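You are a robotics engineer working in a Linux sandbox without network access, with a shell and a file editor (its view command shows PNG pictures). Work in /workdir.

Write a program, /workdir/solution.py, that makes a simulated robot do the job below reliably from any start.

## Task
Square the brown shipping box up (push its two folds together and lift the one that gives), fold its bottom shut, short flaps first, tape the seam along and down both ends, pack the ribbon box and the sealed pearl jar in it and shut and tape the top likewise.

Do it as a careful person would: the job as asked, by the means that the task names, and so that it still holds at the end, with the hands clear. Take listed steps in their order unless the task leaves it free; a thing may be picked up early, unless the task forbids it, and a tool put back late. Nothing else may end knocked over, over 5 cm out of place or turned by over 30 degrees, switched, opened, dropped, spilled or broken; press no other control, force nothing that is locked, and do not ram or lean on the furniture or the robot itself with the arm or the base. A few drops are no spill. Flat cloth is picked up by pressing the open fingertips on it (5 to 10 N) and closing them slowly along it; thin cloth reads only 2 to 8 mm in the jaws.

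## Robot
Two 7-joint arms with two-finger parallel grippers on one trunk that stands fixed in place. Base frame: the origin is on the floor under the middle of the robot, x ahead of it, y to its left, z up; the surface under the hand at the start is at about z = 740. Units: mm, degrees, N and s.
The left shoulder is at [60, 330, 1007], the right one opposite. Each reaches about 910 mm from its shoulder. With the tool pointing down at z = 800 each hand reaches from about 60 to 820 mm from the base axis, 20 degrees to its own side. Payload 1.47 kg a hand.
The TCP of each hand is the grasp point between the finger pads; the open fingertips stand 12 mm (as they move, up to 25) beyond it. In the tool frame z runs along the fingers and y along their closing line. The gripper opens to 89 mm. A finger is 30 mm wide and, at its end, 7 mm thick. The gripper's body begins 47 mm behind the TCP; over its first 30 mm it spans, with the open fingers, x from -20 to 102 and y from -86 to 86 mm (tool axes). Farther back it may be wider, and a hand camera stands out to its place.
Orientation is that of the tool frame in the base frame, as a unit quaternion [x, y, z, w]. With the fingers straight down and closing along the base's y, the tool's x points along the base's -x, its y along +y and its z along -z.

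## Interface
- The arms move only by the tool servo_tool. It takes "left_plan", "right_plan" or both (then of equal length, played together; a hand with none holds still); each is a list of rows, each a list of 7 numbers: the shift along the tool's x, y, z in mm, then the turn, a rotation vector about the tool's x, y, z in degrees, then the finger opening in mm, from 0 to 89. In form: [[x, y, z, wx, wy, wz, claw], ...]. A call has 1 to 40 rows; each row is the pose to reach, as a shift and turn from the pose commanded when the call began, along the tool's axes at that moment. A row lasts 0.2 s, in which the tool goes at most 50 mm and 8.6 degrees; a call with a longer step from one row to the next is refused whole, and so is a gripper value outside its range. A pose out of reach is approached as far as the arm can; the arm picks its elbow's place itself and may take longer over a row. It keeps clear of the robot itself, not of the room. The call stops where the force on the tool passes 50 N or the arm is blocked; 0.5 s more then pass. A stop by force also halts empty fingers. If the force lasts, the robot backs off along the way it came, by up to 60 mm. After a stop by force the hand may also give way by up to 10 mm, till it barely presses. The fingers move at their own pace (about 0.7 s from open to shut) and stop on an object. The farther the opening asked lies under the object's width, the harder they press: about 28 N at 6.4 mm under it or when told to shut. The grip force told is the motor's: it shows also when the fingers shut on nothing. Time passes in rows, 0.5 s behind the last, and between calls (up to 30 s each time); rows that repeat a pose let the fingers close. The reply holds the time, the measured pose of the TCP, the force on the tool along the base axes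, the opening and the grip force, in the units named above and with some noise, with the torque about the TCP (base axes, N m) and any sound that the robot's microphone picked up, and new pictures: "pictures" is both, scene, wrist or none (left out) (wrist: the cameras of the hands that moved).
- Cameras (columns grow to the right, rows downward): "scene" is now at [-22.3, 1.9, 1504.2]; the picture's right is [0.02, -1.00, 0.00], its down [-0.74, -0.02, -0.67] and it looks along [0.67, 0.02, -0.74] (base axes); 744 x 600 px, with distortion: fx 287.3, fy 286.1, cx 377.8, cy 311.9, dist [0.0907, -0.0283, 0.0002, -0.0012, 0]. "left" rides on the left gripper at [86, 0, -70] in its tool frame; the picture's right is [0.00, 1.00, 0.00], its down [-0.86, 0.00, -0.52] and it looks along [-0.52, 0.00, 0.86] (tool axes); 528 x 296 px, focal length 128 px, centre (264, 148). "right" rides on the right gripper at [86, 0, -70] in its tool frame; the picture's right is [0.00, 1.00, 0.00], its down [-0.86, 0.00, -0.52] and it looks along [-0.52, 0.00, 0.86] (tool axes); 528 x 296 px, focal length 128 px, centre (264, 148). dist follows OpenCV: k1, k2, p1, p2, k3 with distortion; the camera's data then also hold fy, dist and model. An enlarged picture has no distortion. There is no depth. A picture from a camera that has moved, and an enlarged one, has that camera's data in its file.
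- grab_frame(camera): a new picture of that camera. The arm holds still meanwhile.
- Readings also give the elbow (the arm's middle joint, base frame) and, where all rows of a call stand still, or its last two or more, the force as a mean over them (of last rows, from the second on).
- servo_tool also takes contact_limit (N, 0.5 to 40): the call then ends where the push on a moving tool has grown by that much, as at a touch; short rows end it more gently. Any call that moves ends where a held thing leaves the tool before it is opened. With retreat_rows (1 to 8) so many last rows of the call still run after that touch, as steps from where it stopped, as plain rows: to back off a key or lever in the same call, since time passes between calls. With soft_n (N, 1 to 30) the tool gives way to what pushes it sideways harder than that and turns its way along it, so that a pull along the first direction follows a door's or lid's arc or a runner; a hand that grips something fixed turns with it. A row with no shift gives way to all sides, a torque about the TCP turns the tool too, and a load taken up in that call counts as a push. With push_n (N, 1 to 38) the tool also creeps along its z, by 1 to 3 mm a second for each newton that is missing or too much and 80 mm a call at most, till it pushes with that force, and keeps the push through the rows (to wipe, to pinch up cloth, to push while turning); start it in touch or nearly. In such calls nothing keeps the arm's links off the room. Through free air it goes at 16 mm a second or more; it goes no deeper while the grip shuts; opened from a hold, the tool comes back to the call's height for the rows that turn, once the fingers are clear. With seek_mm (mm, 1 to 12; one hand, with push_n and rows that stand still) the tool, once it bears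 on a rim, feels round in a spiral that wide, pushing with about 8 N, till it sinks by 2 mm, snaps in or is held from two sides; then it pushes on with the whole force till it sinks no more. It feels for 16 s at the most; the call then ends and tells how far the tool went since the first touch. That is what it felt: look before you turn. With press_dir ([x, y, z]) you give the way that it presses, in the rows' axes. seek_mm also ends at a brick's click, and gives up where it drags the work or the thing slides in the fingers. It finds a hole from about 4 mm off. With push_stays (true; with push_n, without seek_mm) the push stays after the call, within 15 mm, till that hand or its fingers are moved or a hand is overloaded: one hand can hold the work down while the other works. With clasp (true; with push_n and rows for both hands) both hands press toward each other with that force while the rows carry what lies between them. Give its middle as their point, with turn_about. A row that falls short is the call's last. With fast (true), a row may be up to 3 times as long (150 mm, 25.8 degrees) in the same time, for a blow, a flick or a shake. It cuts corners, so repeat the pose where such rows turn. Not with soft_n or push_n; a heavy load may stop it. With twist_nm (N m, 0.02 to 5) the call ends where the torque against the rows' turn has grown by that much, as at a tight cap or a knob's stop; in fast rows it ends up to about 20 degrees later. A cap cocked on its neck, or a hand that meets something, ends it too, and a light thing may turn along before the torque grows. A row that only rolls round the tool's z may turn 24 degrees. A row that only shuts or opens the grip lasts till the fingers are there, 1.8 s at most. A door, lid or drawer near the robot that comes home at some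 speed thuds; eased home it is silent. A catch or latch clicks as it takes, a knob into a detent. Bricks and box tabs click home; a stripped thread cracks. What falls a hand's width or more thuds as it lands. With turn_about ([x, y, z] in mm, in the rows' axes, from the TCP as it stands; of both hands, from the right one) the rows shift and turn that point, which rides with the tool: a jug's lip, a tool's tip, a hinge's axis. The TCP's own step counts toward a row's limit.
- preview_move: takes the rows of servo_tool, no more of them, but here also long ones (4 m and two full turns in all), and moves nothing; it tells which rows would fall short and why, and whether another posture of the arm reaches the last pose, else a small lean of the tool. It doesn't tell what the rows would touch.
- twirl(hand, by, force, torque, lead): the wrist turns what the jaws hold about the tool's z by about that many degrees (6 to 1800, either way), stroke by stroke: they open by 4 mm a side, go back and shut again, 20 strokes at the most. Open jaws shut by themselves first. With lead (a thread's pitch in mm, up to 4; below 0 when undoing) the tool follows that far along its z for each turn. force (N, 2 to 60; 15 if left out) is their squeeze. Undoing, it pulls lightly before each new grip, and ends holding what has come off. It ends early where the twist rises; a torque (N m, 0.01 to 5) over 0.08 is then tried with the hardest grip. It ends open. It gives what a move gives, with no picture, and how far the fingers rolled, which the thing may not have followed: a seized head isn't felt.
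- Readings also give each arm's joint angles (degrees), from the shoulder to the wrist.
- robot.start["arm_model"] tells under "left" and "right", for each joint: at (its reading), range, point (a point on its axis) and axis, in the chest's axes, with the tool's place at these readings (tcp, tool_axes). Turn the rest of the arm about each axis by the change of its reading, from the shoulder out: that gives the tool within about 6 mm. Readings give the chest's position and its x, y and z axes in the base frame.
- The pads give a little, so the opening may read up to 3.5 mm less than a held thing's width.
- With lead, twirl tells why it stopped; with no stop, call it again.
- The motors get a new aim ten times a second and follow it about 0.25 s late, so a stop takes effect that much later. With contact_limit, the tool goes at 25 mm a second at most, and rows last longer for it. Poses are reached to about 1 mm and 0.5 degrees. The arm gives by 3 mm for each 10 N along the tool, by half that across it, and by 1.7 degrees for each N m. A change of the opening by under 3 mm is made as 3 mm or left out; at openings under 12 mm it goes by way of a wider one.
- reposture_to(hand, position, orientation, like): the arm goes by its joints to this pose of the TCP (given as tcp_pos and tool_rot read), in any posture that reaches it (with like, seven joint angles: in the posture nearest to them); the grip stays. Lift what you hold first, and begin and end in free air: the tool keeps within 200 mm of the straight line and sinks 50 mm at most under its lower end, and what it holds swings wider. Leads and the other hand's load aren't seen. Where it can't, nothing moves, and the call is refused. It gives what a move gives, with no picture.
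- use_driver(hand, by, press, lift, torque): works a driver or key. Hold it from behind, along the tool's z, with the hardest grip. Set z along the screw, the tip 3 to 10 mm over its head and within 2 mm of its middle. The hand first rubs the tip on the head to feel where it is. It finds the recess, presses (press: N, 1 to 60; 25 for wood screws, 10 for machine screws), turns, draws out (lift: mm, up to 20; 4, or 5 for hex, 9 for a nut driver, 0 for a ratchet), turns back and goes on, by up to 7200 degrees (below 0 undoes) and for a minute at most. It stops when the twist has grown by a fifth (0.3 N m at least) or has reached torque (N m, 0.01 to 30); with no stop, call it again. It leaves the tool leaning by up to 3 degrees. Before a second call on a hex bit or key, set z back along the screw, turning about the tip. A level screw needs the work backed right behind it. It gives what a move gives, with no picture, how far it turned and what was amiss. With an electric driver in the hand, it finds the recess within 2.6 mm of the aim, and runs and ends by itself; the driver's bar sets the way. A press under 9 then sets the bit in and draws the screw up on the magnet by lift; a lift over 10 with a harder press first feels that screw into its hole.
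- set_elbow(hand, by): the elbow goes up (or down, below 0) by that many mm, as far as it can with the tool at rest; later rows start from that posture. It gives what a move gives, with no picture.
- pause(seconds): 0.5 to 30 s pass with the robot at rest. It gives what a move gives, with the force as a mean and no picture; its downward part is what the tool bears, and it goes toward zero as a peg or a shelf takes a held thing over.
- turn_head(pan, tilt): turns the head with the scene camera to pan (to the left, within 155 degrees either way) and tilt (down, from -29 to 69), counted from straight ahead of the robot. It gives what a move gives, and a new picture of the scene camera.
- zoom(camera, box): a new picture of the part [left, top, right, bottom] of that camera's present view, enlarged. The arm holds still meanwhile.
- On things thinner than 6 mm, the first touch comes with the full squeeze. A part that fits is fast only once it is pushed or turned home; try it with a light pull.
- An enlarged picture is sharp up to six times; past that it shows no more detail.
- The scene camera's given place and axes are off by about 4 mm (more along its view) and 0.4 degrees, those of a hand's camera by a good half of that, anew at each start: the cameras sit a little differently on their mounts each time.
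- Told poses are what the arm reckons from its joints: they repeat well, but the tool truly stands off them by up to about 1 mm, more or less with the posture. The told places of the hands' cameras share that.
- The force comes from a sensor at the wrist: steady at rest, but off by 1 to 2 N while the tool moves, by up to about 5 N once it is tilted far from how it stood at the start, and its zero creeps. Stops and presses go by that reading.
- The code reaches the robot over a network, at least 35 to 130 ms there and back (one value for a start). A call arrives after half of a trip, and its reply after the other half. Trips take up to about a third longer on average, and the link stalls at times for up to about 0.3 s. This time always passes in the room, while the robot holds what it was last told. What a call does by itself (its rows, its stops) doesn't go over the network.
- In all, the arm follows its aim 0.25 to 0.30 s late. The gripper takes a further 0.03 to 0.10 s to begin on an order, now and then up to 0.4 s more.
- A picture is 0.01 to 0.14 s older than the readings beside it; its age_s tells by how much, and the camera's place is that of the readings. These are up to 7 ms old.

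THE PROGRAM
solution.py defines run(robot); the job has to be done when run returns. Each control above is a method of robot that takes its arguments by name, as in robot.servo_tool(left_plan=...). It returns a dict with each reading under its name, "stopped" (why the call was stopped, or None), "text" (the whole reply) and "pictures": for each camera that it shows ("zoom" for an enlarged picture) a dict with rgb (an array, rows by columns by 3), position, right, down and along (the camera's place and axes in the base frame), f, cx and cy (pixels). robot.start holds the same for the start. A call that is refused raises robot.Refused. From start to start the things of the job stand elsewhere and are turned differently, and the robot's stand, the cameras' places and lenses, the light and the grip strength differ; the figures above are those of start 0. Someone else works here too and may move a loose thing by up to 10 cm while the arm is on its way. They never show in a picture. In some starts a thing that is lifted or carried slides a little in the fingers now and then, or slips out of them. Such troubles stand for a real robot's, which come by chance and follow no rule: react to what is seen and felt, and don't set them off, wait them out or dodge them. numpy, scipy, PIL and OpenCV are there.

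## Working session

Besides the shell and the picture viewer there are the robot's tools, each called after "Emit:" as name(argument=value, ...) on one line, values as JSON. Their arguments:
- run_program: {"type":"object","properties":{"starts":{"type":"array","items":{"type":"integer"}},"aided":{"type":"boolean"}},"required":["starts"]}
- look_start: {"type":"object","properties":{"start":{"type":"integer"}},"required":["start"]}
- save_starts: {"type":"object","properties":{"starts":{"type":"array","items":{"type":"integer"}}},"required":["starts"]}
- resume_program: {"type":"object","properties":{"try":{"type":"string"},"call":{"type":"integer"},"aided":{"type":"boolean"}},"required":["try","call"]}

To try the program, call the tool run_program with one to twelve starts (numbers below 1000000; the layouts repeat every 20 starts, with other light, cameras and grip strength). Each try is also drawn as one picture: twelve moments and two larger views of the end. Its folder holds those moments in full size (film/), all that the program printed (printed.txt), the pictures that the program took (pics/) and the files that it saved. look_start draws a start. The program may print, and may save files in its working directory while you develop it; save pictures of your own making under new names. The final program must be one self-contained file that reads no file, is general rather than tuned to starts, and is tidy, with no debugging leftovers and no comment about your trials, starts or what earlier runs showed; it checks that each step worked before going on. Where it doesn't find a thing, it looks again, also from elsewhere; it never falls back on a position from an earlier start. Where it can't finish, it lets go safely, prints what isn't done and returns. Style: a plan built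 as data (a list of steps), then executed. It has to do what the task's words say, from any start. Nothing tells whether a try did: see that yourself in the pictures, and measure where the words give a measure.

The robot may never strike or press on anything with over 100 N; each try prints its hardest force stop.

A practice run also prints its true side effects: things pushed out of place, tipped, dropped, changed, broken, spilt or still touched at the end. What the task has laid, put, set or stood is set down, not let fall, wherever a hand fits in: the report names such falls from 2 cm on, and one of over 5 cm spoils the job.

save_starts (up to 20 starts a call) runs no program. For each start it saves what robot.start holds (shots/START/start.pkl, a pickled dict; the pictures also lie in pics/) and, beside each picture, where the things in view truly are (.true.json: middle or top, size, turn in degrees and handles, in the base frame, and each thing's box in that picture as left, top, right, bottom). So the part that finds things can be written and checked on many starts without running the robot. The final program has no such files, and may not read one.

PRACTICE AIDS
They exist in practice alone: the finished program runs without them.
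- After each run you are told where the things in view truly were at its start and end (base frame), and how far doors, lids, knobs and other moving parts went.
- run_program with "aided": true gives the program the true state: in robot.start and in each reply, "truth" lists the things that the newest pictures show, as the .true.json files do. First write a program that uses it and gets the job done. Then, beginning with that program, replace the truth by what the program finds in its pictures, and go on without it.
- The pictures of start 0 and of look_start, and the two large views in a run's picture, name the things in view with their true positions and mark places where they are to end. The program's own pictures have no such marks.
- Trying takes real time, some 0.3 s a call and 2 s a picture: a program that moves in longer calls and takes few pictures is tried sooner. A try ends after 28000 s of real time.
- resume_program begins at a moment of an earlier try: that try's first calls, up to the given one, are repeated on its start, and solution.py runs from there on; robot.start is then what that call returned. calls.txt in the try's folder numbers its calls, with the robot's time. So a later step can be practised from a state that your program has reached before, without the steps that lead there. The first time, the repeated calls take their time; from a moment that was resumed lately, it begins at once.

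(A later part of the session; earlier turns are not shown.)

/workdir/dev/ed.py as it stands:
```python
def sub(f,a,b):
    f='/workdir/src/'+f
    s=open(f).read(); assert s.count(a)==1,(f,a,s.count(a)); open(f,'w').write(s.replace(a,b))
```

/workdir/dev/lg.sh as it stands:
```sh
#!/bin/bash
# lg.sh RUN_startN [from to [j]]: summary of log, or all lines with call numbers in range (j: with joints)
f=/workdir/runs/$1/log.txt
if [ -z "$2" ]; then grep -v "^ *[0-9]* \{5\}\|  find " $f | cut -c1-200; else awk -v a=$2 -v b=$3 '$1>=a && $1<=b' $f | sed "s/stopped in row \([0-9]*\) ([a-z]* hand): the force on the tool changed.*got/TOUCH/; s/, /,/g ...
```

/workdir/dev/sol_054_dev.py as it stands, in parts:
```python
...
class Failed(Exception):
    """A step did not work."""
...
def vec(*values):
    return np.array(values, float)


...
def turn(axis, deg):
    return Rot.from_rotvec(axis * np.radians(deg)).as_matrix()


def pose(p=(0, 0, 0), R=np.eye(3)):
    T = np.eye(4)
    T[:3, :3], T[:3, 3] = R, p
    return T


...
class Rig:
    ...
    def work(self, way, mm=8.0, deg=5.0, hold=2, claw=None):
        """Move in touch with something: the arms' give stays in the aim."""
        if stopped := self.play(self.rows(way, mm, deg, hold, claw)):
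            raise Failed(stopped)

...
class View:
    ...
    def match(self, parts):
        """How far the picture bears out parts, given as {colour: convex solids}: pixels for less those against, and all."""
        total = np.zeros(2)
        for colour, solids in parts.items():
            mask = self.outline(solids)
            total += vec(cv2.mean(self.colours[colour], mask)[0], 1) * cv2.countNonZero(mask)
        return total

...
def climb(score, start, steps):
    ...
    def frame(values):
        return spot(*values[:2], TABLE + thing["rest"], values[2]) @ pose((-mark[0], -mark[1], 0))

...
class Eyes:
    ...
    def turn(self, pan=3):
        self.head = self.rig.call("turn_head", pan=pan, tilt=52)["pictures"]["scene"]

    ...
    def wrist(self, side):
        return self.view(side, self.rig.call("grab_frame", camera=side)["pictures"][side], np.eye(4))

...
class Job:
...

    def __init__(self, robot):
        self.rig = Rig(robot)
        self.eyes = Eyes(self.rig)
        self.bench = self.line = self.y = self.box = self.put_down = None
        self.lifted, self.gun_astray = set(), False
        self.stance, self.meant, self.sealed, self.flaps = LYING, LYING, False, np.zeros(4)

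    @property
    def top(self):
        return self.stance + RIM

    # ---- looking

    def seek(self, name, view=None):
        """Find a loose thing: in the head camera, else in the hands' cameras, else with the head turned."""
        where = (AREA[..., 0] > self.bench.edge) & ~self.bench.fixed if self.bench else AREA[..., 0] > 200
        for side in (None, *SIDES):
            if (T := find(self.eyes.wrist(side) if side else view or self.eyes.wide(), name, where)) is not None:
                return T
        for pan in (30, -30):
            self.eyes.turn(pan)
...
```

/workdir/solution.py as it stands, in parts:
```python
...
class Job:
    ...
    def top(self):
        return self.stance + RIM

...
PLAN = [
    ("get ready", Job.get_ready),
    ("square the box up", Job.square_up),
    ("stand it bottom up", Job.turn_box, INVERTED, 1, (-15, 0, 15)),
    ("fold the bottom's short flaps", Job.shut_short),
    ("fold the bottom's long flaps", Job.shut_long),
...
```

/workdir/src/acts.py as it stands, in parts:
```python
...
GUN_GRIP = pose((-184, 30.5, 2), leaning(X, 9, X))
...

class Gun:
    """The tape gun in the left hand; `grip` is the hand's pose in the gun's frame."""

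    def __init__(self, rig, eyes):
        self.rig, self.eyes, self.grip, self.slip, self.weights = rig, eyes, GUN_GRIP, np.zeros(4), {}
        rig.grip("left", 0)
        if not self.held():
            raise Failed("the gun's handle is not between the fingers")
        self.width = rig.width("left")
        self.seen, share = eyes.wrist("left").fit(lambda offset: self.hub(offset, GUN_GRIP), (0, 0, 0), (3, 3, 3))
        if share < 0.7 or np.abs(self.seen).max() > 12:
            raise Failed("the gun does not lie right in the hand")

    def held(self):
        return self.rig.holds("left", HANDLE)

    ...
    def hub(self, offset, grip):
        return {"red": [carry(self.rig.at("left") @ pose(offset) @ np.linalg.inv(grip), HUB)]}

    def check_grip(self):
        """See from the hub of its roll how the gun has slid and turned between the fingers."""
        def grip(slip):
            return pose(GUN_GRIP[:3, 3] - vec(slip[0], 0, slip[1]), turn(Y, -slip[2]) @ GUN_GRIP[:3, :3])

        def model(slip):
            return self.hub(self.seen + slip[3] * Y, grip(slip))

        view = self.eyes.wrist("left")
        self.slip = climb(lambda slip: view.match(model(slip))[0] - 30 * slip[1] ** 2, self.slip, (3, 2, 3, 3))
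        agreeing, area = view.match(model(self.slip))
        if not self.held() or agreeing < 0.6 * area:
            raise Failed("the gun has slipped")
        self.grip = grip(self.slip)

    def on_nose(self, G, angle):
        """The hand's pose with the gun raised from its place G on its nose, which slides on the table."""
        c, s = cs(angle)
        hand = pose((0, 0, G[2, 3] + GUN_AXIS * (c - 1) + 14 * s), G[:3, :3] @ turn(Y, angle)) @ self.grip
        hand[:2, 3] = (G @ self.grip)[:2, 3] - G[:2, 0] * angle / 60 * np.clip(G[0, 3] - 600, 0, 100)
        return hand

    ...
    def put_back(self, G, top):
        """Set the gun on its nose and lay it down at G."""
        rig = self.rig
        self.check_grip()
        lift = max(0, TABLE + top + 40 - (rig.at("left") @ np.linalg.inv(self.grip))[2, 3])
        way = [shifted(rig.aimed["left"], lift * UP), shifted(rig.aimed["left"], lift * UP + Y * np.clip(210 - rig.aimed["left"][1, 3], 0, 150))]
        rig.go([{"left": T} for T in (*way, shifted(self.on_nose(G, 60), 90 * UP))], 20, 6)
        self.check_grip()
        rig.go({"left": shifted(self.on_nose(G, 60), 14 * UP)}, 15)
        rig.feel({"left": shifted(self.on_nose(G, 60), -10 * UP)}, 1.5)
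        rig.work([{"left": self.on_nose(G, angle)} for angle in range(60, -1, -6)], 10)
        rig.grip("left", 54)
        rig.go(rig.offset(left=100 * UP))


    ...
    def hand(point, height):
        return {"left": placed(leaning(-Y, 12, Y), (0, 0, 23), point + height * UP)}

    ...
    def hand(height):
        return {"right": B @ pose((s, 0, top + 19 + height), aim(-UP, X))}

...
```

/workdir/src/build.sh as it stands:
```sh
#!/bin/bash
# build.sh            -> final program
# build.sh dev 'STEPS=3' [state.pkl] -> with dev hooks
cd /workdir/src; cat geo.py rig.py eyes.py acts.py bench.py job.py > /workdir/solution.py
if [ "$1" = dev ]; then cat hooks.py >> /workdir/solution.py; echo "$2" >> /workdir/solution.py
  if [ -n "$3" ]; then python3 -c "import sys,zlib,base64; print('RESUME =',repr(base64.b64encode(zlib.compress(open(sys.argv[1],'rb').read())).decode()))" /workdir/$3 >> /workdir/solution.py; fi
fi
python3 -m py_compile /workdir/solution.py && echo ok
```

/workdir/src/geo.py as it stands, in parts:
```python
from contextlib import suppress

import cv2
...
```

```bash
cd /workdir; for d in runs/054_* runs/051_*; do echo $d; grep -h "slip \[" $d/log.txt | awk '{printf "%s:%s%s%s  ", $1,$3,$4,$5} END {print ""}' | cut -c1-420; done
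```

```text
runs/054_start28
106:[-1.6,1.2,0.7,  117:[-1.7,0.9,0.9,  121:[-2.0,1.3,1.1,  156:[-1.3,1.2,1.5,  191:[-1.0,0.3,-0.6,  197:[1.8,-0.4,5.3,  367:[-1.6,0.9,0.8,  379:[-1.5,0.3,0.5,  383:[-1.2,0.2,0.7,  418:[-1.4,0.5,1.4,  452:[-0.7,0.6,0.7,  458:[-0.4,1.4,1.4,  
runs/054_start30
124:[-1.1,0.4,-0.6,  136:[-1.3,0.6,0.3,  140:[-1.3,0.6,0.3,  170:[-1.4,0.9,0.8,  207:[-1.0,1.3,-0.2,  213:[-0.1,1.1,-0.3,  368:[-1.4,1.5,0.4,  380:[-1.5,1.4,1.3,  384:[-1.4,1.2,1.3,  415:[-1.7,1.4,1.4,  448:[-1.3,1.5,0.6,  454:[-0.8,0.7,0.1,  
runs/054_start33
108:[-0.2,0.2,1.3,  119:[0.0,0.5,2.0,  123:[0.1,-0.0,1.6,  155:[-0.1,0.7,2.0,  191:[1.1,-0.1,-0.8,  197:[1.3,0.1,0.2,  352:[-0.4,0.4,0.7,  364:[5.9,0.3,4.7,  368:[5.6,0.7,5.1,  406:[5.7,1.3,4.5,  443:[10.3,0.4,6.9,  449:[18.3,0.9,25.0,  
runs/054_start34
111:[-1.5,1.0,0.2,  125:[-1.5,0.1,-0.3,  129:[-1.7,0.6,-0.0,  160:[-1.4,0.8,-0.0,  191:[-1.4,1.1,-0.6,  198:[-1.0,1.4,-0.4,  369:[-1.7,1.3,0.6,  382:[-1.6,1.5,0.6,  386:[-1.9,1.4,0.8,  418:[-1.8,1.1,0.8,  456:[-1.1,1.4,-0.3,  463:[-0.6,1.5,-0.2,  
runs/054_start47
121:[-1.5,1.3,0.2,  134:[-1.5,1.2,0.6,  138:[-1.5,0.2,-0.5,  171:[-1.4,0.5,-0.1,  204:[-1.4,0.9,-1.6,  210:[-1.6,1.0,-1.4,  367:[-1.9,0.9,-0.2,  379:[-1.3,0.3,-0.7,  383:[-1.7,0.6,-0.2,  418:[-1.5,0.9,0.2,  452:[-1.4,1.0,-0.4,  458:[-1.2,1.8,0.2,  
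runs/054_start56
141:[0.6,-0.1,2.4,  153:[0.7,0.3,3.1,  157:[0.6,0.7,3.3,  192:[0.8,0.9,3.7,  232:[2.4,0.2,1.5,  238:[10.8,0.4,22.0,  243:[11.0,0.8,18.6,  250:[14.2,0.3,27.7,  424:[0.4,-0.0,1.9,  435:[3.1,-0.5,2.3,  439:[3.2,0.2,2.8,  477:[2.6,1.4,2.5,  516:[4.6,0.9,1.0,  522:[15.6,0.8,26.2,  
runs/054_start57
107:[-1.2,1.2,0.5,  118:[-0.6,0.8,0.7,  122:[-1.2,0.8,1.1,  155:[-0.5,1.0,1.2,  188:[-0.6,1.4,0.2,  194:[-0.8,1.2,-0.2,  348:[-1.3,1.2,0.4,  359:[-1.0,1.2,0.8,  363:[-0.9,0.3,0.3,  397:[-0.7,0.5,0.5,  429:[-0.9,0.9,-0.4,  435:[-0.6,1.0,-0.4,  
runs/054_start58
123:[-0.4,0.1,0.2,  136:[-0.3,0.5,0.7,  140:[-0.2,-0.1,0.4,  174:[-0.2,0.4,1.2,  208:[-0.1,0.9,0.3,  213:[-0.3,0.6,-0.3,  388:[-0.7,0.8,0.0,  399:[-0.8,1.0,0.2,  403:[-1.0,1.0,0.3,  436:[-0.5,1.5,0.6,  471:[-0.4,1.8,-0.0,  476:[0.1,0.0,-1.4,  
runs/054_start61
123:[-1.6,1.2,0.4,  136:[-1.3,0.9,1.0,  140:[-1.9,1.1,1.1,  170:[-2.1,1.0,1.1,  204:[-1.8,1.5,-0.2,  210:[-1.5,1.5,-0.5,  390:[-1.9,0.6,-0.0,  402:[-1.6,0.6,0.5,  406:[-1.4,1.1,0.6,  440:[-1.6,1.3,1.2,  474:[-1.2,1.1,0.4,  480:[-1.2,1.0,-0.1,  
runs/054_start75
139:[-1.6,0.4,-0.5,  150:[-1.5,0.6,-0.4,  154:[-1.6,0.8,-0.3,  185:[-1.6,1.0,0.0,  219:[-1.5,1.1,-1.2,  225:[-1.0,1.8,-0.6,  398:[-1.6,0.8,0.1,  409:[-1.7,0.1,-0.3,  413:[-1.6,0.1,-0.3,  447:[-1.4,0.6,0.2,  482:[-1.0,0.5,-0.6,  487:[-1.1,1.0,-0.1,  
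runs/051_start20
106:[0.4,-0.6,2.9,  117:[1.2,-0.2,3.0,  121:[3.7,-0.8,3.5,  151:[4.1,-0.5,4.2,  182:[4.8,-0.2,4.5,  188:[4.1,0.1,4.9,  342:[-1.3,1.2,0.8,  353:[-0.9,0.1,-0.2,  357:[1.9,-0.5,0.6,  392:[1.3,0.6,1.0,  426:[1.7,0.8,-0.2,  432:[1.5,0.9,0.0,  
runs/051_start24
106:[0.4,0.0,2.6,  117:[0.4,0.8,3.1,  121:[0.7,1.0,3.0,  153:[0.7,1.2,3.9,  189:[0.5,2.0,1.6,  195:[0.8,1.5,3.2,  365:[-1.1,0.7,0.3,  376:[-0.9,1.4,0.6,  380:[-0.6,0.6,-0.0,  414:[-0.7,0.9,0.4,  448:[-0.3,1.1,-0.3,  454:[-0.8,1.1,0.1,  
runs/051_start26
105:[-1.5,1.1,0.4,  116:[-1.2,1.4,0.6,  120:[-1.3,1.0,0.2,  153:[-1.4,0.9,0.3,  185:[-1.5,1.4,0.0,  191:[-1.3,1.5,0.1,  344:[-1.5,0.9,-0.1,  355:[-1.5,0.9,0.1,  359:[-1.4,1.2,0.2,  393:[-1.0,-0.0,-0.3,  426:[-1.2,0.4,-0.8,  432:[-1.2,1.6,0.3,  
runs/051_start27
121:[0.5,-0.4,1.6,  132:[4.1,-1.5,4.6,  136:[3.7,-0.8,5.3,  165:[3.8,0.1,5.9,  197:[4.6,0.2,6.3,  
runs/051_start29
161:[-1.2,1.1,0.6,  172:[-1.2,0.3,0.9,  176:[-1.5,-0.1,0.8,  206:[-1.5,0.4,1.5,  244:[-1.6,1.0,-0.1,  250:[-1.5,1.4,-0.2,  403:[-1.3,0.5,-0.9,  414:[1.6,-0.0,5.4,  418:[1.4,0.6,5.6,  451:[1.2,1.1,5.4,  485:[1.1,0.7,4.4,  491:[1.3,1.5,4.5,  
runs/051_start32
134:[-1.3,1.7,0.4,  145:[-1.4,-0.0,-0.5,  149:[-1.6,0.6,-0.1,  179:[-1.2,0.6,0.1,  213:[-1.3,1.8,-0.7,  219:[-1.0,1.9,-0.3,  376:[-1.2,1.1,0.3,  387:[-1.8,0.2,-0.4,  391:[-1.7,0.2,0.1,  424:[-1.6,0.4,0.1,  457:[-1.2,0.6,-0.2,  463:[-1.1,1.8,0.8,  
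runs/051_start36
125:[-0.7,0.2,2.5,  136:[-0.3,0.3,3.2,  140:[-0.4,0.3,3.0,  171:[-0.3,0.7,3.6,  206:[-0.0,1.1,2.5,  211:[0.2,1.1,3.1,  386:[-1.6,1.3,0.4,  397:[-0.9,0.2,0.6,  401:[-1.2,0.5,0.9,  431:[-1.0,0.7,1.4,  465:[-0.9,1.0,0.4,  470:[-0.9,0.4,0.1,  
runs/051_start37
107:[-0.5,1.1,0.4,  118:[-0.7,1.5,0.2,  122:[-0.9,0.9,-0.1,  155:[-0.8,1.2,0.3,  187:[-0.7,1.8,-0.6,  193:[4.4,0.2,2.5,  346:[0.2,0.0,2.9,  357:[0.8,0.7,2.7,  361:[0.6,1.1,3.0,  396:[0.7,1.2,3.1,  427:[0.9,1.6,3.3,  433:[0.9,1.7,3.8,  
runs/051_start38
107:[-0.8,1.2,0.1,  118:[-1.1,0.7,0.8,  122:[-0.9,-0.1,0.2,  152:[-1.3,0.3,0.7,  187:[-1.5,1.3,-0.5,  193:[-0.8,1.7,-0.6,  
runs/051_start39
107:[-1.5,0.6,-0.6,  118:[-1.3,0.6,-0.4,  122:[-1.7,0.4,-0.8,  152:[-1.3,1.0,-0.2,  186:[-1.5,1.2,-1.4,  191:[-1.4,0.6,-1.6,  347:[-1.3,1.2,-0.1,  358:[-0.7,1.0,-0.3,  362:[-1.0,1.3,-0.1,  395:[-1.1,1.1,0.1,  429:[-0.6,1.3,-0.6,  434:[-0.4,0.9,-0.9,  
runs/051_start41
122:[-1.2,0.6,1.7,  133:[-1.5,0.9,2.2,  137:[-1.3,0.9,2.1,  172:[-0.4,0.9,3.1,  207:[0.3,1.2,1.4,  213:[0.7,1.2,3.3,  387:[-1.4,0.9,1.1,  
runs/051_start55
135:[-1.5,0.6,0.3,  146:[-0.7,1.0,0.3,  150:[-0.7,-0.1,-0.3,  180:[-0.4,0.3,0.3,  212:[-0.4,0.7,-0.8,  218:[-0.9,0.7,-0.6,  389:[-1.0,1.0,0.4,  400:[-0.3,0.4,-0.0,  404:[-0.3,0.5,-0.3,  410:[-1.0,0.5,-0.0,  430:[-1.2,0.9,0.9,  441:[-0.5,0.9,0.7,  445:[-0.4,0.5,0.5,  451:[-1.0,0.9,0.8,  471:[-1.5,0.6,0.4,  482:[-1.1,0.0,-0.4,  486:[-1.1,0.0,-0.2,  492:[-1.5,0.5,0.3,  512:[-1.7,0.9,0.7,  523:[-1.2,1.3,0.7,  527:[-1.2,1
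```

```bash
cd /workdir; grep -H "!! FAILED" runs/04[4-9]*/log.txt runs/05*/log.txt | sed 's/runs\///; s/\/log.txt//' | cut -c1-190 | awk '{k=$1; c[k]++; if (c[k]<=4) print}' | sed 's/(the readings.*//' 
```

```text
044_start0: 344 !! FAILED stopped in row 15 (left hand): the held thing left the tool; the commanded pose is now the measured one [('tape', 1140), ('put_back', 724), ('go', 159), ('work', 15
046_start1:  52 !! FAILED the box is not to be seen as it should stand [('turn_box', 1067), ('look_at_box', 1016)]
046_start1:  54 !! FAILED the box is not to be seen as it should stand [('turn_box', 1062), ('look_at_box', 1016)]
046_start2:  50 !! FAILED the right hand fell short of its place [('turn_box', 1065), ('roll', 534), ('approach', 168), ('go', 163)]
046_start2:  54 !! FAILED the right hand fell short of its place [('turn_box', 1065), ('roll', 534), ('approach', 168), ('go', 163)]
046_start3:  41 !! FAILED the left hand fell short of its place [('turn_box', 1065), ('roll', 535), ('go', 163)]
046_start3:  48 !! FAILED the left hand fell short of its place [('turn_box', 1065), ('roll', 535), ('go', 163)]
047_start1: 261 !! FAILED the pearl jar is not in the box [('pack', 1192)]
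047_start1: 271 !! FAILED the pearl jar is not under the hand [('pack', 1187), ('pick_up', 1164), ('close_look', 1018)]
047_start1: 281 !! FAILED the pearl jar is not under the hand [('pack', 1187), ('pick_up', 1164), ('close_look', 1018)]
047_start11: 173 !! FAILED the tape does not cover the seam [('tape', 1219)]
047_start11: 264 !! FAILED the tape does not cover the seam [('tape', 1219)]
047_start11: 430 !! FAILED the pearl jar is not in the box [('pack', 1192)]
047_start11: 441 !! FAILED the pearl jar is not under the hand [('pack', 1187), ('pick_up', 1164), ('close_look', 1018)]
047_start12: 184 !! FAILED the roller does not bear on the box [('tape', 1214), ('tape_seam', 839), ('settle', 795)]
047_start12: 315 !! FAILED the tape does not cover the seam [('tape', 1219)]
047_start12: 402 !! FAILED the roller does not bear on the box [('tape', 1214), ('tape_seam', 839), ('settle', 795)]
047_start2: 260 !! FAILED the pearl jar is not in the box [('pack', 1192)]
047_start2: 272 !! FAILED the pearl jar is not under the hand [('pack', 1187), ('pick_up', 1164), ('close_look', 1018)]
047_start2: 283 !! FAILED the pearl jar is not under the hand [('pack', 1187), ('pick_up', 1164), ('close_look', 1018)]
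047_start3: 252 !! FAILED the pearl jar is not in the box [('pack', 1192)]
047_start3: 263 !! FAILED the pearl jar is not under the hand [('pack', 1187), ('pick_up', 1164), ('close_look', 1018)]
047_start3: 274 !! FAILED the pearl jar is not under the hand [('pack', 1187), ('pick_up', 1164), ('close_look', 1018)]
047_start5: 235 !! FAILED the pearl jar is not in the box [('pack', 1192)]
047_start5: 246 !! FAILED the pearl jar is not under the hand [('pack', 1187), ('pick_up', 1164), ('close_look', 1018)]
047_start5: 257 !! FAILED the pearl jar is not under the hand [('pack', 1187), ('pick_up', 1164), ('close_look', 1018)]
047_start6: 130 !! FAILED the roller does not bear on the box [('tape', 1214), ('tape_seam', 830), ('settle', 795)]
047_start6: 209 !! FAILED the roller does not bear on the box [('tape', 1214), ('tape_seam', 830), ('settle', 795)]
047_start6: 290 !! FAILED the roller does not bear on the box [('tape', 1214), ('tape_seam', 830), ('settle', 795)]
047_start8: 130 !! FAILED the roller does not bear on the box [('tape', 1214), ('tape_seam', 830), ('settle', 795)]
047_start8: 320 !! FAILED the pearl jar is not in the box [('pack', 1192)]
047_start8: 332 !! FAILED the pearl jar is not under the hand [('pack', 1187), ('pick_up', 1164), ('close_look', 1018)]
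047_start8: 343 !! FAILED the pearl jar is not under the hand [('pack', 1187), ('pick_up', 1164), ('close_look', 1018)]
048_start1: 230 !! FAILED the ribbon box is not between the fingers [('pack', 1192), ('pick_up', 1173)]
048_start10: 365 !! FAILED the tape does not cover the seam [('tape', 1224)]
048_start10: 455 !! FAILED the tape does not cover the seam [('tape', 1224)]
048_start10: 549 !! FAILED the tape does not cover the seam [('tape', 1224)]
048_start13:  61 !! FAILED the box has not turned [('turn_box', 1125), ('move_box', 1116)]
048_start15: 189 !! FAILED the tape does not cover the seam [('tape', 1224)]
048_start15: 193 !! FAILED the tape gun is not under the hand [('tape', 1205), ('close_look', 1021)]
048_start15: 284 !! FAILED the tape does not cover the seam [('tape', 1224)]
049_start16: 284 !! FAILED the right hand fell short of its place [('shut_short', 1152), ('fold_short', 607), ('go', 165)]
049_start17:  39 !! FAILED stopped in row 13 (left hand): the arm was blocked; the commanded pose is now the measured one [('turn_box', 1140), ('move_box', 1127), ('roll', 557), ('approach',
049_start17:  43 !! FAILED stopped in row 13 (left hand): the arm was blocked; the commanded pose is now the measured one [('turn_box', 1140), ('move_box', 1127), ('roll', 557), ('approach',
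049_start17:  47 !! FAILED stopped in row 13 (left hand): the arm was blocked; the commanded pose is now the measured one [('turn_box', 1140), ('move_box', 1127), ('roll', 557), ('approach',
049_start18:  65 !! FAILED the flat box has been moved [('square_up', 1119)]
049_start18:  67 !! FAILED the flat box has been moved [('square_up', 1119)]
049_start18:  69 !! FAILED the flat box has been moved [('square_up', 1119)]
049_start21: 274 !! FAILED stopped in row 21 (left hand): the force on the tool passed its limit at 56 N 
049_start25: 221 !! FAILED stopped in row 11 (right hand): the held thing left the tool; the commanded pose is now the measured one [('pack', 1202), ('go', 161), ('work', 157)]
049_start31: 245 !! FAILED stopped in row 4 (right hand): the held thing left the tool; the commanded pose is now the measured one [('pack', 1202), ('go', 161), ('work', 157)]
049_start35:  65 !! FAILED stopped in row 5 (left hand): the arm was blocked; the commanded pose is now the measured one [('turn_box', 1140), ('move_box', 1127), ('roll', 558), ('go', 161), 
049_start35:  67 !! FAILED stopped in row 2 (left hand): the arm was blocked (forearm on something outside); the commanded pose is now the measured one [('turn_box', 1135), ('look_at_box', 1
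049_start35:  73 !! FAILED stopped in row 5 (left hand): the arm was blocked (forearm on something outside); the commanded pose is now the measured one [('turn_box', 1140), ('move_box', 1127
051_start24: 288 !! FAILED stopped in row 5 (right hand): the held thing left the tool; the commanded pose is now the measured one [('pack', 1214), ('go', 167)]
051_start27: 196 !! FAILED the right hand fell short of its place [('tape', 1234), ('tape_seam', 863), ('release_seam', 792), ('go', 174)]
051_start27: 207 !! FAILED reposture_to was refused: it found no way there; nothing moved [('tape', 1222), ('bring_to_site', 1156), ('look_at_box', 1071), ('park', 199), ('reposture', 203), 
051_start27: 211 !! FAILED reposture_to was refused: it found no way there; nothing moved [('tape', 1222), ('bring_to_site', 1156), ('look_at_box', 1071), ('park', 199), ('reposture', 203), 
051_start27: 215 !! FAILED reposture_to was refused: it found no way there; nothing moved [('tape', 1222), ('bring_to_site', 1156), ('look_at_box', 1071), ('park', 199), ('reposture', 203), 
051_start29: 147 !! FAILED stopped in row 7 (left hand): the held thing left the tool; the commanded pose is now the measured one [('tape', 1233), ('bring', 744), ('work', 160)]
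051_start38: 283 !! FAILED the right hand fell short of its place [('pack', 1213), ('pick_up', 1190), ('reach', 1040), ('go', 174)]
051_start38: 295 !! FAILED the right hand fell short of its place [('pack', 1214), ('go', 174)]
051_start38: 317 !! FAILED the right hand fell short of its place [('pack', 1214), ('go', 174)]
051_start38: 339 !! FAILED the right hand fell short of its place [('pack', 1214), ('go', 174)]
051_start41: 389 !! FAILED stopped in row 5 (left hand): the held thing left the tool; the commanded pose is now the measured one [('tape', 1233), ('bring', 746), ('go', 167)]
051_start41: 400 !! FAILED the fingers met something at the tape gun [('tape', 1223), ('reach', 1046)]
051_start41: 410 !! FAILED the fingers met something at the tape gun [('tape', 1223), ('reach', 1046)]
051_start41: 437 !! FAILED the fingers met something at the tape gun [('tape', 1223), ('reach', 1046)]
051_start55: 403 !! FAILED the left hand fell short of its place [('tape', 1233), ('bring', 754), ('go', 174)]
051_start55: 444 !! FAILED the left hand fell short of its place [('tape', 1233), ('bring', 754), ('go', 174)]
051_start55: 485 !! FAILED the left hand fell short of its place [('tape', 1233), ('bring', 754), ('go', 174)]
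051_start55: 526 !! FAILED the left hand fell short of its place [('tape', 1233), ('bring', 754), ('go', 174)]
053_start41: 419 !! FAILED stopped in row 5 (left hand): the held thing left the tool; the commanded pose is now the measured one [('tape', 1266), ('use_gun', 1286), ('bring', 755), ('go', 1
053_start41: 463 !! FAILED stopped in row 20 (left hand): the held thing left the tool; the commanded pose is now the measured one [('tape', 1266), ('use_gun', 1286), ('bring', 753), ('work'
054_start28: 291 !! FAILED stopped in row 8 (right hand): the held thing left the tool; the commanded pose is now the measured one [('pack', 1238), ('go', 176)]
054_start56: 126 !! FAILED stopped in row 7 (left hand): the held thing left the tool; the commanded pose is now the measured one [('tape', 1266), ('use_gun', 1289), ('bring', 753), ('work',
054_start56: 242 !! FAILED stopped in row 27 (left hand): the force on the tool passed its limit at 50 N 
```

```bash
cd /workdir; cat dev/ed.py; cat > /tmp/e1.py <<'EOF'
from ed import sub
sub("acts.py", '''class Gun:
    """The tape gun in the left hand; `grip` is the hand's pose in the gun's frame."""

    def __init__(self, rig, eyes):
        self.rig, self.eyes, self.grip, self.slip, self.weights = rig, eyes, GUN_GRIP, np.zeros(4), {}
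''', '''def gun_grip(slip):
    """The hand's pose in the frame of a gun that has slid along its x and z and turned between the fingers."""
    return pose(GUN_GRIP[:3, 3] - vec(slip[0], 0, slip[1]), turn(Y, -slip[2]) @ GUN_GRIP[:3, :3])


class Gun:
    """The tape gun in the left hand."""

    def __init__(self, rig, eyes):
        self.rig, self.eyes, self.slip, self.weights = rig, eyes, np.zeros(4), {}
''')
sub("acts.py", '''    def held(self):
''', '''    @property
    def grip(self):
        return gun_grip(self.slip)

    def held(self):
''')
sub("acts.py", '''        def grip(slip):
            return pose(GUN_GRIP[:3, 3] - vec(slip[0], 0, slip[1]), turn(Y, -slip[2]) @ GUN_GRIP[:3, :3])

        def model(slip):
            return self.hub(self.seen + slip[3] * Y, grip(slip))

        view = self.eyes.wrist("left")
        self.slip = climb(lambda slip: view.match(model(slip))[0] - 30 * slip[1] ** 2, self.slip, (3, 2, 3, 3))
        agreeing, area = view.match(model(self.slip))
        if not self.held() or agreeing < 0.6 * area:
            raise Failed("the gun has slipped")
        self.grip = grip(self.slip)
''', '''        def model(slip):
            return self.hub(self.seen + slip[3] * Y, gun_grip(slip))

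        view = self.eyes.wrist("left")
        found = climb(lambda slip: view.match(model(slip))[0] - 30 * slip[1] ** 2, self.slip, (3, 2, 3, 3))
        agreeing, area = view.match(model(found))
        if not self.held() or agreeing < 0.6 * area:
            raise Failed("the gun has slipped")
        self.slip = found
''')
sub("acts.py", '''        """Set the gun on its nose and lay it down at G."""''', '''        """Set the gun on its nose and lay it down at G. If it has sagged in the fingers, the table turns it back."""''')
sub("acts.py", '''        rig.work([{"left": self.on_nose(G, angle)} for angle in range(60, -1, -6)], 10)
''', '''        down = []
        for angle in range(60, -1, -6):
            self.slip[2] = min(self.slip[2], angle)
            down.append({"left": self.on_nose(G, angle)})
        rig.work(down, 10)
''')
EOF
dev/py /tmp/e1.py && src/build.sh dev 'STEPS=8;TRIES=6;VERBOSE=False' runs/054_start56/state_05_128.pkl
```

```text
def sub(f,a,b):
    f='/workdir/src/'+f
    s=open(f).read(); assert s.count(a)==1,(f,a,s.count(a)); open(f,'w').write(s.replace(a,b))
ok
```

Emit:
resume_program(try="054_start56", call=128, aided=true)

```text
start 56: the program ran to its end; ended at 453 s after 136 calls; force stops 0; side effects: none; picture: runs/055_start56/film.png
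truly, at the start (base frame, mm): ribbon box middle [496.0, -120.0, 764.0], turned 36.0 degrees; brown shipping box inside top [309.0, 185.0, 813.0], turned -62.0 degrees; sealed pearl jar middle [639.0, -177.0, 771.0], turned -32.0 degrees; red tape gun middle [568.0, 469.0, 769.0], turned -9.0 degrees; brown shipping box left top flap middle [425.0, 280.0, 748.0], turned to 0.0 degrees (shut 90.0, open 0.0); brown shipping box front top flap middle [442.0, 255.0, 742.0], turned to 0.0 degrees (shut 90.0, open 0.0); leaflet middle [693.0, 132.0, 873.0], turned -86.0 degrees; brown shipping box left wall middle [343.0, 237.0, 748.0], turned to 2.0 degrees (shut 90.0, open 0.0); brown shipping box back top flap middle [508.0, 131.0, 751.0], turned to 0.0 degrees (shut 90.0, open 0.0); brown shipping box back wall middle [422.0, 86.0, 751.0], turned to 178.0 degrees (shut 90.0, open 0.0); brown shipping box back bottom flap middle [337.0, 42.0, 751.0], turned to 0.0 degrees (shut 90.0, open 0.0); brown shipping box left bottom flap middle [261.0, 194.0, 748.0], turned to 0.0 degrees (shut 90.0, open 0.0); brown shipping box front bottom flap middle [272.0, 165.0, 742.0], turned to 0.0 degrees (shut 90.0, open 0.0); yarn peg middle [445.0, -415.0, 789.0], turned 90.0 degrees; yarn peg middle [495.0, -415.0, 789.0], turned 90.0 degrees; yarn peg middle [395.0, -415.0, 789.0], turned 90.0 degrees
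truly, at the end (base frame, mm): brown shipping box middle [409.0, 191.0, 843.0], turned -98.0 degrees; ribbon box middle [496.0, -120.0, 764.0], turned 36.0 degrees; brown shipping box inside top [344.0, 128.0, 847.0], turned -98.0 degrees; sealed pearl jar middle [639.0, -177.0, 771.0], turned -32.0 degrees; brown shipping box left wall middle [399.0, 124.0, 945.0], turned to 87.2 degrees (shut 90.0, open 0.0); brown shipping box left bottom flap middle [347.0, 132.0, 910.0], turned to 96.2 degrees (shut 90.0, open 0.0); yarn peg middle [395.0, -415.0, 789.0], turned 90.0 degrees; yarn peg middle [445.0, -415.0, 789.0], turned 90.0 degrees; brown shipping box left top flap middle [491.0, 111.0, 945.0], turned to 0.0 degrees (shut 90.0, open 0.0); yarn peg middle [495.0, -415.0, 789.0], turned 90.0 degrees; brown shipping box front bottom flap middle [344.0, 164.0, 845.0], turned to 90.5 degrees (shut 90.0, open 0.0); swift spindle middle [415.0, -467.0, 790.0], turned 90.0 degrees; brown shipping box front top flap middle [504.0, 176.0, 843.0], turned to 1.1 degrees (shut 90.0, open 0.0); yarn peg middle [545.0, -415.0, 789.0], turned 90.0 degrees; bearing ring middle [475.0, -467.0, 768.0], turned 90.0 degrees; peg block middle [470.0, -442.0, 752.0], turned -90.0 degrees
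truly, parts that move: brown shipping box left top flap turns from 90 (shut) to 0 (open) degrees: 0 at the start, 0 to 0 on the way, 0 at the end; brown shipping box front top flap turns from 90 (shut) to 0 (open) degrees: 0 at the start, 0 to 3.8 on the way, 1.1 at the end; brown shipping box left wall turns from 90 (shut) to 0 (open) degrees: 2 at the start, 2 to 135 on the way, 87.2 at the end; brown shipping box back top flap turns from 90 (shut) to 0 (open) degrees: 0 at the start, -2.9 to 0.3 on the way, -0.1 at the end; brown shipping box back wall turns from 90 (shut) to 0 (open) degrees: 178 at the start, 45 to 178 on the way, 92.8 at the end; brown shipping box back bottom flap turns from 90 (shut) to 0 (open) degrees: 0 at the start, 0 to 90.6 on the way, 90.5 at the end; brown shipping box left bottom flap turns from 90 (shut) to 0 (open) degrees: 0 at the start, 0 to 168.7 on the way, 96.2 at the end; brown shipping box front bottom flap turns from 90 (shut) to 0 (open) degrees: 0 at the start, 0 to 90.6 on the way, 90.5 at the end
The box is packed and taped.
```

```bash
cd /workdir; dev/lg.sh 055_start56 225 252 | cut -c1-200;  dev/lg.sh 055_start56 236 246 j | cut -c1-200
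```

```text
 225 tape_seam:898 l[486,108,1174] F[1.6,0.9,-1.4] w22.0 
 226 tape_seam:898 l[428,115,1181] F[1.7,1.0,-1.3] w22.0 
 227 grab_frame left ['check_grip:731','wrist:484'] 
 227 slip [2.3,0.9,1.1,1.9] seen [4.8,3.7,-1.7] grip 20.0 22.0
 228 put_back:779 l[428,191,1182] F[1.2,0.8,-1.3] w22.0 
 229 put_back:779 l[428,272,1143] F[0.8,1.2,-2.6] w22.0 
 230 put_back:779 l[427,349,1096] F[-0.3,1.3,-3.4] w22.0 E=400 
 231 put_back:779 l[426,426,1048] F[-1.0,1.2,-4.2] w22.0 
 232 put_back:779 l[424,473,1020] F[-1.7,0.8,-5.3] w22.0 
 233 grab_frame left ['check_grip:731','wrist:484'] 
 233 slip [12.4,0.6,23.5,-0.3] seen [4.8,3.7,-1.7] grip 19.8 22.0
 234 put_back:781 l[417,474,978] F[-1.5,0.6,-4.8] w22.0 
 235 put_back:781 l[413,474,951] F[-1.2,0.6,-4.7] w22.0 
 236 put_back:782 l[412,474,937] F[-1.2,0.6,-4.0] w22.0 TOUCH 
 237 put_back:787 l[508,458,772] F[0.9,0.4,2.0] w22.0 
 238 grip:195 l[507,458,771] F[-0.2,-0.1,0.4] w53.6 
 239 put_back:789 l[507,458,870] F[-0.2,0.0,0.1] w53.6 
 240 park:203 l[507,459,1050] F[0.1,0.1,0.1] w53.6 r[317,-44,1050] F[-0.3,0.2,-0.2] w78.7 
 241 park:205 l[380,399,1130] F[-0.3,0.2,0.1] w53.6 r[380,-330,1130] F[-0.4,0.4,0.1] w78.7 
 242 reposture_to ['park:208','reposture:212'] 
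 243 zoom scene ['box_view:1087','zoom:477'] 
 243 box 131.0 (58986,[391.9,119.3],(-6.1),(3.8),[90.0,90.0,87.0,98.0]) true [394.0,120.0,899.5] 173.0 bbf=90 fbf=90 lbf=97 rbf=98
 244 zoom scene ['box_view:1087','zoom:477'] 
 244 tape contrast 0.11
 244 == 6 have the gun in its place t=420
 244 == 7 lay the box on its end t=420
 245 zoom scene ['box_view:1087','zoom:477'] 
 245 box 131.0 (58970,[390.6,119.2],(-6.5),(4.8),[90.0,90.0,87.0,98.0]) true [394.0,120.0,899.5] 173.0 bbf=90 fbf=90 lbf=97 rbf=98
 246 approach:187 l[396,354,1099] F[-0.3,0.9,0.9] w0.0 r[384,-225,1098] F[-1.4,0.2,-0.9] w0.0 
 247 approach:187 l[413,309,1066] F[0.2,1.3,1.5] w0.0 r[387,-120,1065] F[-2.1,0.9,-2.2] w0.0 
 248 approach:187 l[424,275,1042] F[0.9,1.3,2.0] w0.0 r[389,-41,1041] F[-1.2,0.5,-2.5] w0.0 
 249 zoom scene ['box_view:1087','zoom:477'] 
 250 roll:579 l[424,262,957] F[0.7,1.2,2.3] w0.0 r[391,-29,957] F[-1.5,0.8,-2.5] w0.0 
 251 roll:579 l[423,254,900] F[0.9,1.2,2.0] w0.0 r[392,-20,902] F[-1.2,0.8,-2.4] w0.0 
 252 roll:581 l[420,221,901] F[0.8,1.4,2.1] w0.0 r[396,14,901] F[-1.3,0.9,-2.6] w0.0 
 236 put_back:782 l[412,474,937]  TOUCH | [-35,5,20,115,-12,86,-20 e 133,359,1294]
 237 put_back:787 l[508,458,772]  | [-32,16,14,137,0,19,-28 e 179,388,1274]
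 238 grip:195 l[507,458,771]  | [-32,16,14,137,0,19,-28 e 179,388,1274]
 239 put_back:789 l[507,458,870]  | [-33,2,16,134,5,36,-31 e 119,351,1298]
 240 park:203 l[507,459,1050]  r[317,-44,1050]  | [-32,-10,14,116,7,66,-31 e 68,320,1304] [13,-21,29,122,10,78,45 e -9,-320,1297]
 241 park:205 l[380,399,1130]  r[380,-330,1130]  | [-35,-29,16,116,8,92,-21 e -11,262,1288] [5,-29,-3,117,-2,92,2 e -36,-341,1288]
 242 reposture_to ['park:208','reposture:212'] 
 243 zoom scene ['box_view:1087','zoom:477'] 
 243 box 131.0 (58986,[391.9,119.3],(-6.1),(3.8),[90.0,90.0,87.0,98.0]) true [394.0,120.0,899.5] 173.0 bbf=90 fbf=90 lbf=97 rbf=98
 244 zoom scene ['box_view:1087','zoom:477'] 
 244 tape contrast 0.11
 244 == 6 have the gun in its place t=420
 244 == 7 lay the box on its end t=420
 245 zoom scene ['box_view:1087','zoom:477'] 
 245 box 131.0 (58970,[390.6,119.2],(-6.5),(4.8),[90.0,90.0,87.0,98.0]) true [394.0,120.0,899.5] 173.0 bbf=90 fbf=90 lbf=97 rbf=98
 246 approach:187 l[396,354,1099]  r[384,-225,1098]  | [-3,-12,-12,107,14,104,-6 e 50,340,1304] [7,-20,-4,117,22,94,13 e 9,-340,1300]
```

```bash
cd /workdir; src/build.sh; python3 - <<'EOF'
import ast,collections,re
src=open('solution.py').read(); t=ast.parse(src)
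words=collections.Counter(re.findall(r'[A-Za-z_]\w*',re.sub(r'#.*|"""[\s\S]*?"""','',src)))
for n in ast.walk(t):
    if isinstance(n,(ast.FunctionDef,ast.ClassDef)) and words[n.name]<2: print('unused def',n.name)
    if isinstance(n,ast.Name) and isinstance(n.ctx,ast.Store) and words[n.id]<2: print('unused name',n.id)
    if isinstance(n,ast.Attribute) and isinstance(n.ctx,ast.Store) and words[n.attr]<2: print('unused attr',n.attr)
    if isinstance(n,ast.FunctionDef):
        used={m.id for m in ast.walk(n) if isinstance(m,ast.Name) and isinstance(m.ctx,ast.Load)}
        for a in n.args.args:
            if a.arg not in used and a.arg!='self': print('unused arg',n.name,a.arg)
        for m in ast.walk(n):
            if isinstance(m,ast.Name) and isinstance(m.ctx,ast.Store) and m.id not in used and m.id!='_': print('unused local',n.name,m.id)
print(len(src.splitlines()), max(map(len,src.splitlines())), sum(len(l)>140 for l in src.splitlines()))
EOF
```

```text
ok
unused def run
1348 158 18
```

```bash
cd /workdir; cat > /tmp/e2.py <<'EOF'
from ed import sub
sub("geo.py", '''from contextlib import suppress
''', '''"""Square a flat shipping box up, shut and tape its bottom, pack two wares in it, and shut and tape its top.

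PLAN, at the end, lists the steps. Each step looks before it acts and checks its outcome; one that fails is begun again.
Units are mm, degrees and N; poses are 4 x 4 matrices in the base frame.
"""
from contextlib import suppress
''')
EOF
dev/py /tmp/e2.py && src/build.sh && cp solution.py dev/sol_056_final.py
```

```text
ok
```

Emit:
run_program(starts=[100,101,102,103,104,105,106,107,108,109,111,112], aided=false)

```text
start 100: the program ran to its end; ended at 812 s after 445 calls; force stops 0; side effects: none; picture: runs/056_start100/film.png
truly, at the start (base frame, mm): ribbon box middle [693.0, -241.0, 764.0], turned -74.0 degrees; brown shipping box inside top [450.0, 205.0, 813.0], turned -107.0 degrees; sealed pearl jar middle [437.0, -292.0, 771.0], turned 25.0 degrees; brown shipping box left bottom flap middle [423.0, 245.0, 748.0], turned to 0.0 degrees (shut 90.0, open 0.0); brown shipping box front bottom flap middle [410.0, 218.0, 742.0], turned to 0.0 degrees (shut 90.0, open 0.0); brown shipping box left wall middle [511.0, 218.0, 748.0], turned to 2.0 degrees (shut 90.0, open 0.0); brown shipping box back bottom flap middle [368.0, 84.0, 751.0], turned to 0.0 degrees (shut 90.0, open 0.0); brown shipping box back wall middle [460.0, 56.0, 751.0], turned to 178.0 degrees (shut 90.0, open 0.0); brown shipping box right bottom flap middle [363.0, 54.0, 744.0], turned to -0.0 degrees (shut 90.0, open 0.0); brown shipping box right wall middle [451.0, 27.0, 744.0], turned to 2.0 degrees (shut 90.0, open 0.0); yarn peg middle [445.0, -465.0, 789.0], turned 90.0 degrees; swift spindle middle [465.0, -517.0, 790.0], turned 90.0 degrees; brown shipping box left top flap middle [599.0, 190.0, 748.0], turned to 0.0 degrees (shut 90.0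, open 0.0); brown shipping box front top flap middle [594.0, 160.0, 742.0], turned to 0.0 degrees (shut 90.0, open 0.0); brown shipping box back top flap middle [552.0, 27.0, 751.0], turned to 0.0 degrees (shut 90.0, open 0.0); yarn peg middle [495.0, -465.0, 789.0], turned 90.0 degrees
truly, at the end (base frame, mm): brown shipping box middle [444.0, 130.0, 802.0], turned -2.0 degrees; yarn peg middle [445.0, -465.0, 789.0], turned 90.0 degrees; yarn peg middle [495.0, -465.0, 789.0], turned 90.0 degrees; yarn peg middle [545.0, -465.0, 789.0], turned 90.0 degrees; red tape gun middle [524.0, 439.0, 769.0], turned 1.0 degrees; swift spindle middle [465.0, -517.0, 790.0], turned 90.0 degrees; brown shipping box front top flap middle [442.0, 94.0, 863.0], turned to 90.3 degrees (shut 90.0, open 0.0); yarn peg middle [595.0, -465.0, 789.0], turned 90.0 degrees; bearing ring middle [525.0, -517.0, 768.0], turned 90.0 degrees; brown shipping box left top flap middle [378.0, 62.0, 858.0], turned to 91.5 degrees (shut 90.0, open 0.0); peg block middle [520.0, -492.0, 752.0], turned -90.0 degrees; brown shipping box back top flap middle [446.0, 22.0, 863.0], turned to 90.3 degrees (shut 90.0, open 0.0)
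truly, parts that move: brown shipping box left bottom flap turns from 90 (shut) to 0 (open) degrees: 0 at the start, 0 to 166.7 on the way, 89.7 at the end; brown shipping box front bottom flap turns from 90 (shut) to 0 (open) degrees: 0 at the start, 0 to 90.4 on the way, 90 at the end; brown shipping box left wall turns from 90 (shut) to 0 (open) degrees: 2 at the start, 2 to 135 on the way, 87.2 at the end; brown shipping box back bottom flap turns from 90 (shut) to 0 (open) degrees: 0 at the start, 0 to 90.4 on the way, 90 at the end; brown shipping box back wall turns from 90 (shut) to 0 (open) degrees: 178 at the start, 45 to 178 on the way, 92.8 at the end; brown shipping box right bottom flap turns from 90 (shut) to 0 (open) degrees: -0 at the start, -0 to 165.6 on the way, 89.7 at the end; brown shipping box right wall turns from 90 (shut) to 0 (open) degrees: 2 at the start, 2 to 135 on the way, 87.2 at the end; brown shipping box left top flap turns from 90 (shut) to 0 (open) degrees: 0 at the start, 0 to 168 on the way, 91.5 at the end
The box is packed and taped.

start 101: the program ran to its end; ended at 890 s after 479 calls; force stops 0; side effects: none; picture: runs/056_start101/film.png
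truly, at the start (base frame, mm): ribbon box middle [604.0, -175.0, 764.0], turned -46.0 degrees; brown shipping box inside top [362.0, 77.0, 813.0], turned -95.0 degrees; sealed pearl jar middle [429.0, -229.0, 771.0], turned 58.0 degrees; brown shipping box left wall middle [419.0, 102.0, 748.0], turned to 2.0 degrees (shut 90.0, open 0.0); yarn peg middle [495.0, -415.0, 789.0], turned 90.0 degrees; yarn peg middle [545.0, -415.0, 789.0], turned 90.0 degrees; brown shipping box back top flap middle [499.0, -77.0, 751.0], turned to 0.0 degrees (shut 90.0, open 0.0); brown shipping box left top flap middle [511.0, 93.0, 748.0], turned to 0.0 degrees (shut 90.0, open 0.0); yarn peg middle [445.0, -415.0, 789.0], turned 90.0 degrees; brown shipping box left bottom flap middle [327.0, 110.0, 748.0], turned to 0.0 degrees (shut 90.0, open 0.0); brown shipping box front top flap middle [512.0, 63.0, 742.0], turned to 0.0 degrees (shut 90.0, open 0.0); yarn peg middle [395.0, -415.0, 789.0], turned 90.0 degrees; brown shipping box back wall middle [403.0, -68.0, 751.0], turned to 178.0 degrees (shut 90.0, open 0.0); brown shipping box front bottom flap middle [320.0, 81.0, 742.0], turned to 0.0 degrees (shut 90.0, open 0.0); leaflet middle [695.0, 146.0, 873.0], turned -94.0 degrees; peg block middle [470.0, -442.0, 752.0], turned -90.0 degrees
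truly, at the end (base frame, mm): brown shipping box middle [379.0, 132.0, 802.0], turned -13.0 degrees; yarn peg middle [395.0, -415.0, 789.0], turned 90.0 degrees; yarn peg middle [445.0, -415.0, 789.0], turned 90.0 degrees; yarn peg middle [495.0, -415.0, 789.0], turned 90.0 degrees; swift spindle middle [415.0, -467.0, 790.0], turned 90.0 degrees; yarn peg middle [545.0, -415.0, 789.0], turned 90.0 degrees; bearing ring middle [475.0, -467.0, 768.0], turned 90.0 degrees; brown shipping box front top flap middle [371.0, 97.0, 863.0], turned to 90.3 degrees (shut 90.0, open 0.0); red tape gun middle [521.0, 471.0, 769.0], turned -17.0 degrees; peg block middle [470.0, -442.0, 752.0], turned -90.0 degrees; bearing ring middle [535.0, -467.0, 768.0], turned 90.0 degrees; brown shipping box left top flap middle [302.0, 78.0, 859.0], turned to 90.3 degrees (shut 90.0, open 0.0); brown shipping box back top flap middle [361.0, 26.0, 863.0], turned to 90.4 degrees (shut 90.0, open 0.0); brown shipping box right top flap middle [430.0, 45.0, 858.0], turned to 91.1 degrees (shut 90.0, open 0.0); upper foot middle [450.0, -565.0, 753.0], turned -2.0 degrees
truly, parts that move: brown shipping box left wall turns from 90 (shut) to 0 (open) degrees: 2 at the start, 2 to 135 on the way, 87.2 at the end; brown shipping box back top flap turns from 90 (shut) to 0 (open) degrees: 0 at the start, -109.7 to 90.4 on the way, 90.4 at the end; brown shipping box left top flap turns from 90 (shut) to 0 (open) degrees: 0 at the start, 0 to 163.7 on the way, 90.3 at the end; brown shipping box left bottom flap turns from 90 (shut) to 0 (open) degrees: 0 at the start, 0 to 168.1 on the way, 89.7 at the end; brown shipping box front top flap turns from 90 (shut) to 0 (open) degrees: 0 at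 the start, -108.6 to 90.3 on the way, 90.3 at the end; brown shipping box back wall turns from 90 (shut) to 0 (open) degrees: 178 at the start, 45 to 178 on the way, 92.8 at the end; brown shipping box front bottom flap turns from 90 (shut) to 0 (open) degrees: 0 at the start, 0 to 90.3 on the way, 90 at the end; brown shipping box back bottom flap turns from 90 (shut) to 0 (open) degrees: 0 at the start, 0 to 90.4 on the way, 90 at the end
The box is packed and taped.

start 102: the program ran to its end; ended at 903 s after 515 calls; force stops 0; side effects: none; picture: runs/056_start102/film.png
truly, at the start (base frame, mm): ribbon box middle [612.0, -236.0, 764.0], turned -152.0 degrees; brown shipping box inside top [354.0, 47.0, 813.0], turned -76.0 degrees; sealed pearl jar middle [419.0, -247.0, 771.0], turned -1.0 degrees; brown shipping box left wall middle [400.0, 89.0, 748.0], turned to 2.0 degrees (shut 90.0, open 0.0); brown shipping box left bottom flap middle [310.0, 67.0, 748.0], turned to 0.0 degrees (shut 90.0, open 0.0); brown shipping box front bottom flap middle [313.0, 37.0, 742.0], turned to 0.0 degrees (shut 90.0, open 0.0); brown shipping box left top flap middle [490.0, 111.0, 748.0], turned to 0.0 degrees (shut 90.0, open 0.0); brown shipping box back bottom flap middle [346.0, -99.0, 751.0], turned to 0.0 degrees (shut 90.0, open 0.0); brown shipping box back wall middle [440.0, -76.0, 751.0], turned to 178.0 degrees (shut 90.0, open 0.0); brown shipping box front top flap middle [501.0, 82.0, 742.0], turned to 0.0 degrees (shut 90.0, open 0.0); yarn peg middle [445.0, -465.0, 789.0], turned 90.0 degrees; brown shipping box back top flap middle [533.0, -54.0, 751.0], turned to 0.0 degrees (shut 90.0, open 0.0); yarn peg middle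 [495.0, -465.0, 789.0], turned 90.0 degrees; yarn peg middle [545.0, -465.0, 789.0], turned 90.0 degrees; yarn peg middle [595.0, -465.0, 789.0], turned 90.0 degrees; swift spindle middle [465.0, -517.0, 790.0], turned 90.0 degrees
truly, at the end (base frame, mm): brown shipping box middle [407.0, 60.0, 742.0], turned -76.0 degrees; ribbon box middle [461.0, -363.0, 764.0], turned -157.0 degrees; brown shipping box inside top [354.0, 47.0, 813.0], turned -76.0 degrees; sealed pearl jar middle [358.0, -409.0, 771.0], turned 0.0 degrees; yarn peg middle [445.0, -465.0, 789.0], turned 90.0 degrees; yarn peg middle [495.0, -465.0, 789.0], turned 90.0 degrees; yarn peg middle [545.0, -465.0, 789.0], turned 90.0 degrees; swift spindle middle [465.0, -517.0, 790.0], turned 90.0 degrees; red tape gun middle [545.0, 354.0, 769.0], turned -27.0 degrees; yarn peg middle [595.0, -465.0, 789.0], turned 90.0 degrees; bearing ring middle [525.0, -517.0, 768.0], turned 90.0 degrees; peg block middle [520.0, -492.0, 752.0], turned -90.0 degrees; brown shipping box back bottom flap middle [346.0, -99.0, 751.0], turned to 0.0 degrees (shut 90.0, open 0.0)
truly, parts that move: brown shipping box left wall turns from 90 (shut) to 0 (open) degrees: 2 at the start, 2 to 2 on the way, 2 at the end; brown shipping box left bottom flap turns from 90 (shut) to 0 (open) degrees: 0 at the start, 0 to 0 on the way, 0 at the end; brown shipping box front bottom flap turns from 90 (shut) to 0 (open) degrees: 0 at the start, 0 to 0 on the way, 0 at the end; brown shipping box left top flap turns from 90 (shut) to 0 (open) degrees: 0 at the start, 0 to 0 on the way, 0 at the end; brown shipping box back bottom flap turns from 90 (shut) to 0 (open) degrees: 0 at the start, 0 to 0 on the way, 0 at the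 end; brown shipping box back wall turns from 90 (shut) to 0 (open) degrees: 178 at the start, 178 to 178 on the way, 178 at the end; brown shipping box front top flap turns from 90 (shut) to 0 (open) degrees: 0 at the start, 0 to 0 on the way, 0 at the end; brown shipping box back top flap turns from 90 (shut) to 0 (open) degrees: 0 at the start, 0 to 0 on the way, 0 at the end
square the box up: the ribbon box is not between the fingers
square the box up: the flat box does not come to its place
square the box up: stopped in row 5 (right hand): the held thing left the tool; the commanded pose is now the measured one
square the box up: the flat box does not come to its place
square the box up: the flat box does not come to its place
square the box up: the flat box does not come to its place
Not done: square the box up; stand it bottom up; fold the bottom's short flaps; fold the bottom's long flaps; tape the bottom; have the gun in its place; lay the box on its end; stand it upright; open its top wide; pack the ribbon box; pack the pearl jar; fold the top's short flaps; fold the top's long flaps; tape the top; have the gun in its place

start 103: the program ran to its end; ended at 884 s after 491 calls; force stops 0; side effects: none; picture: runs/056_start103/film.png
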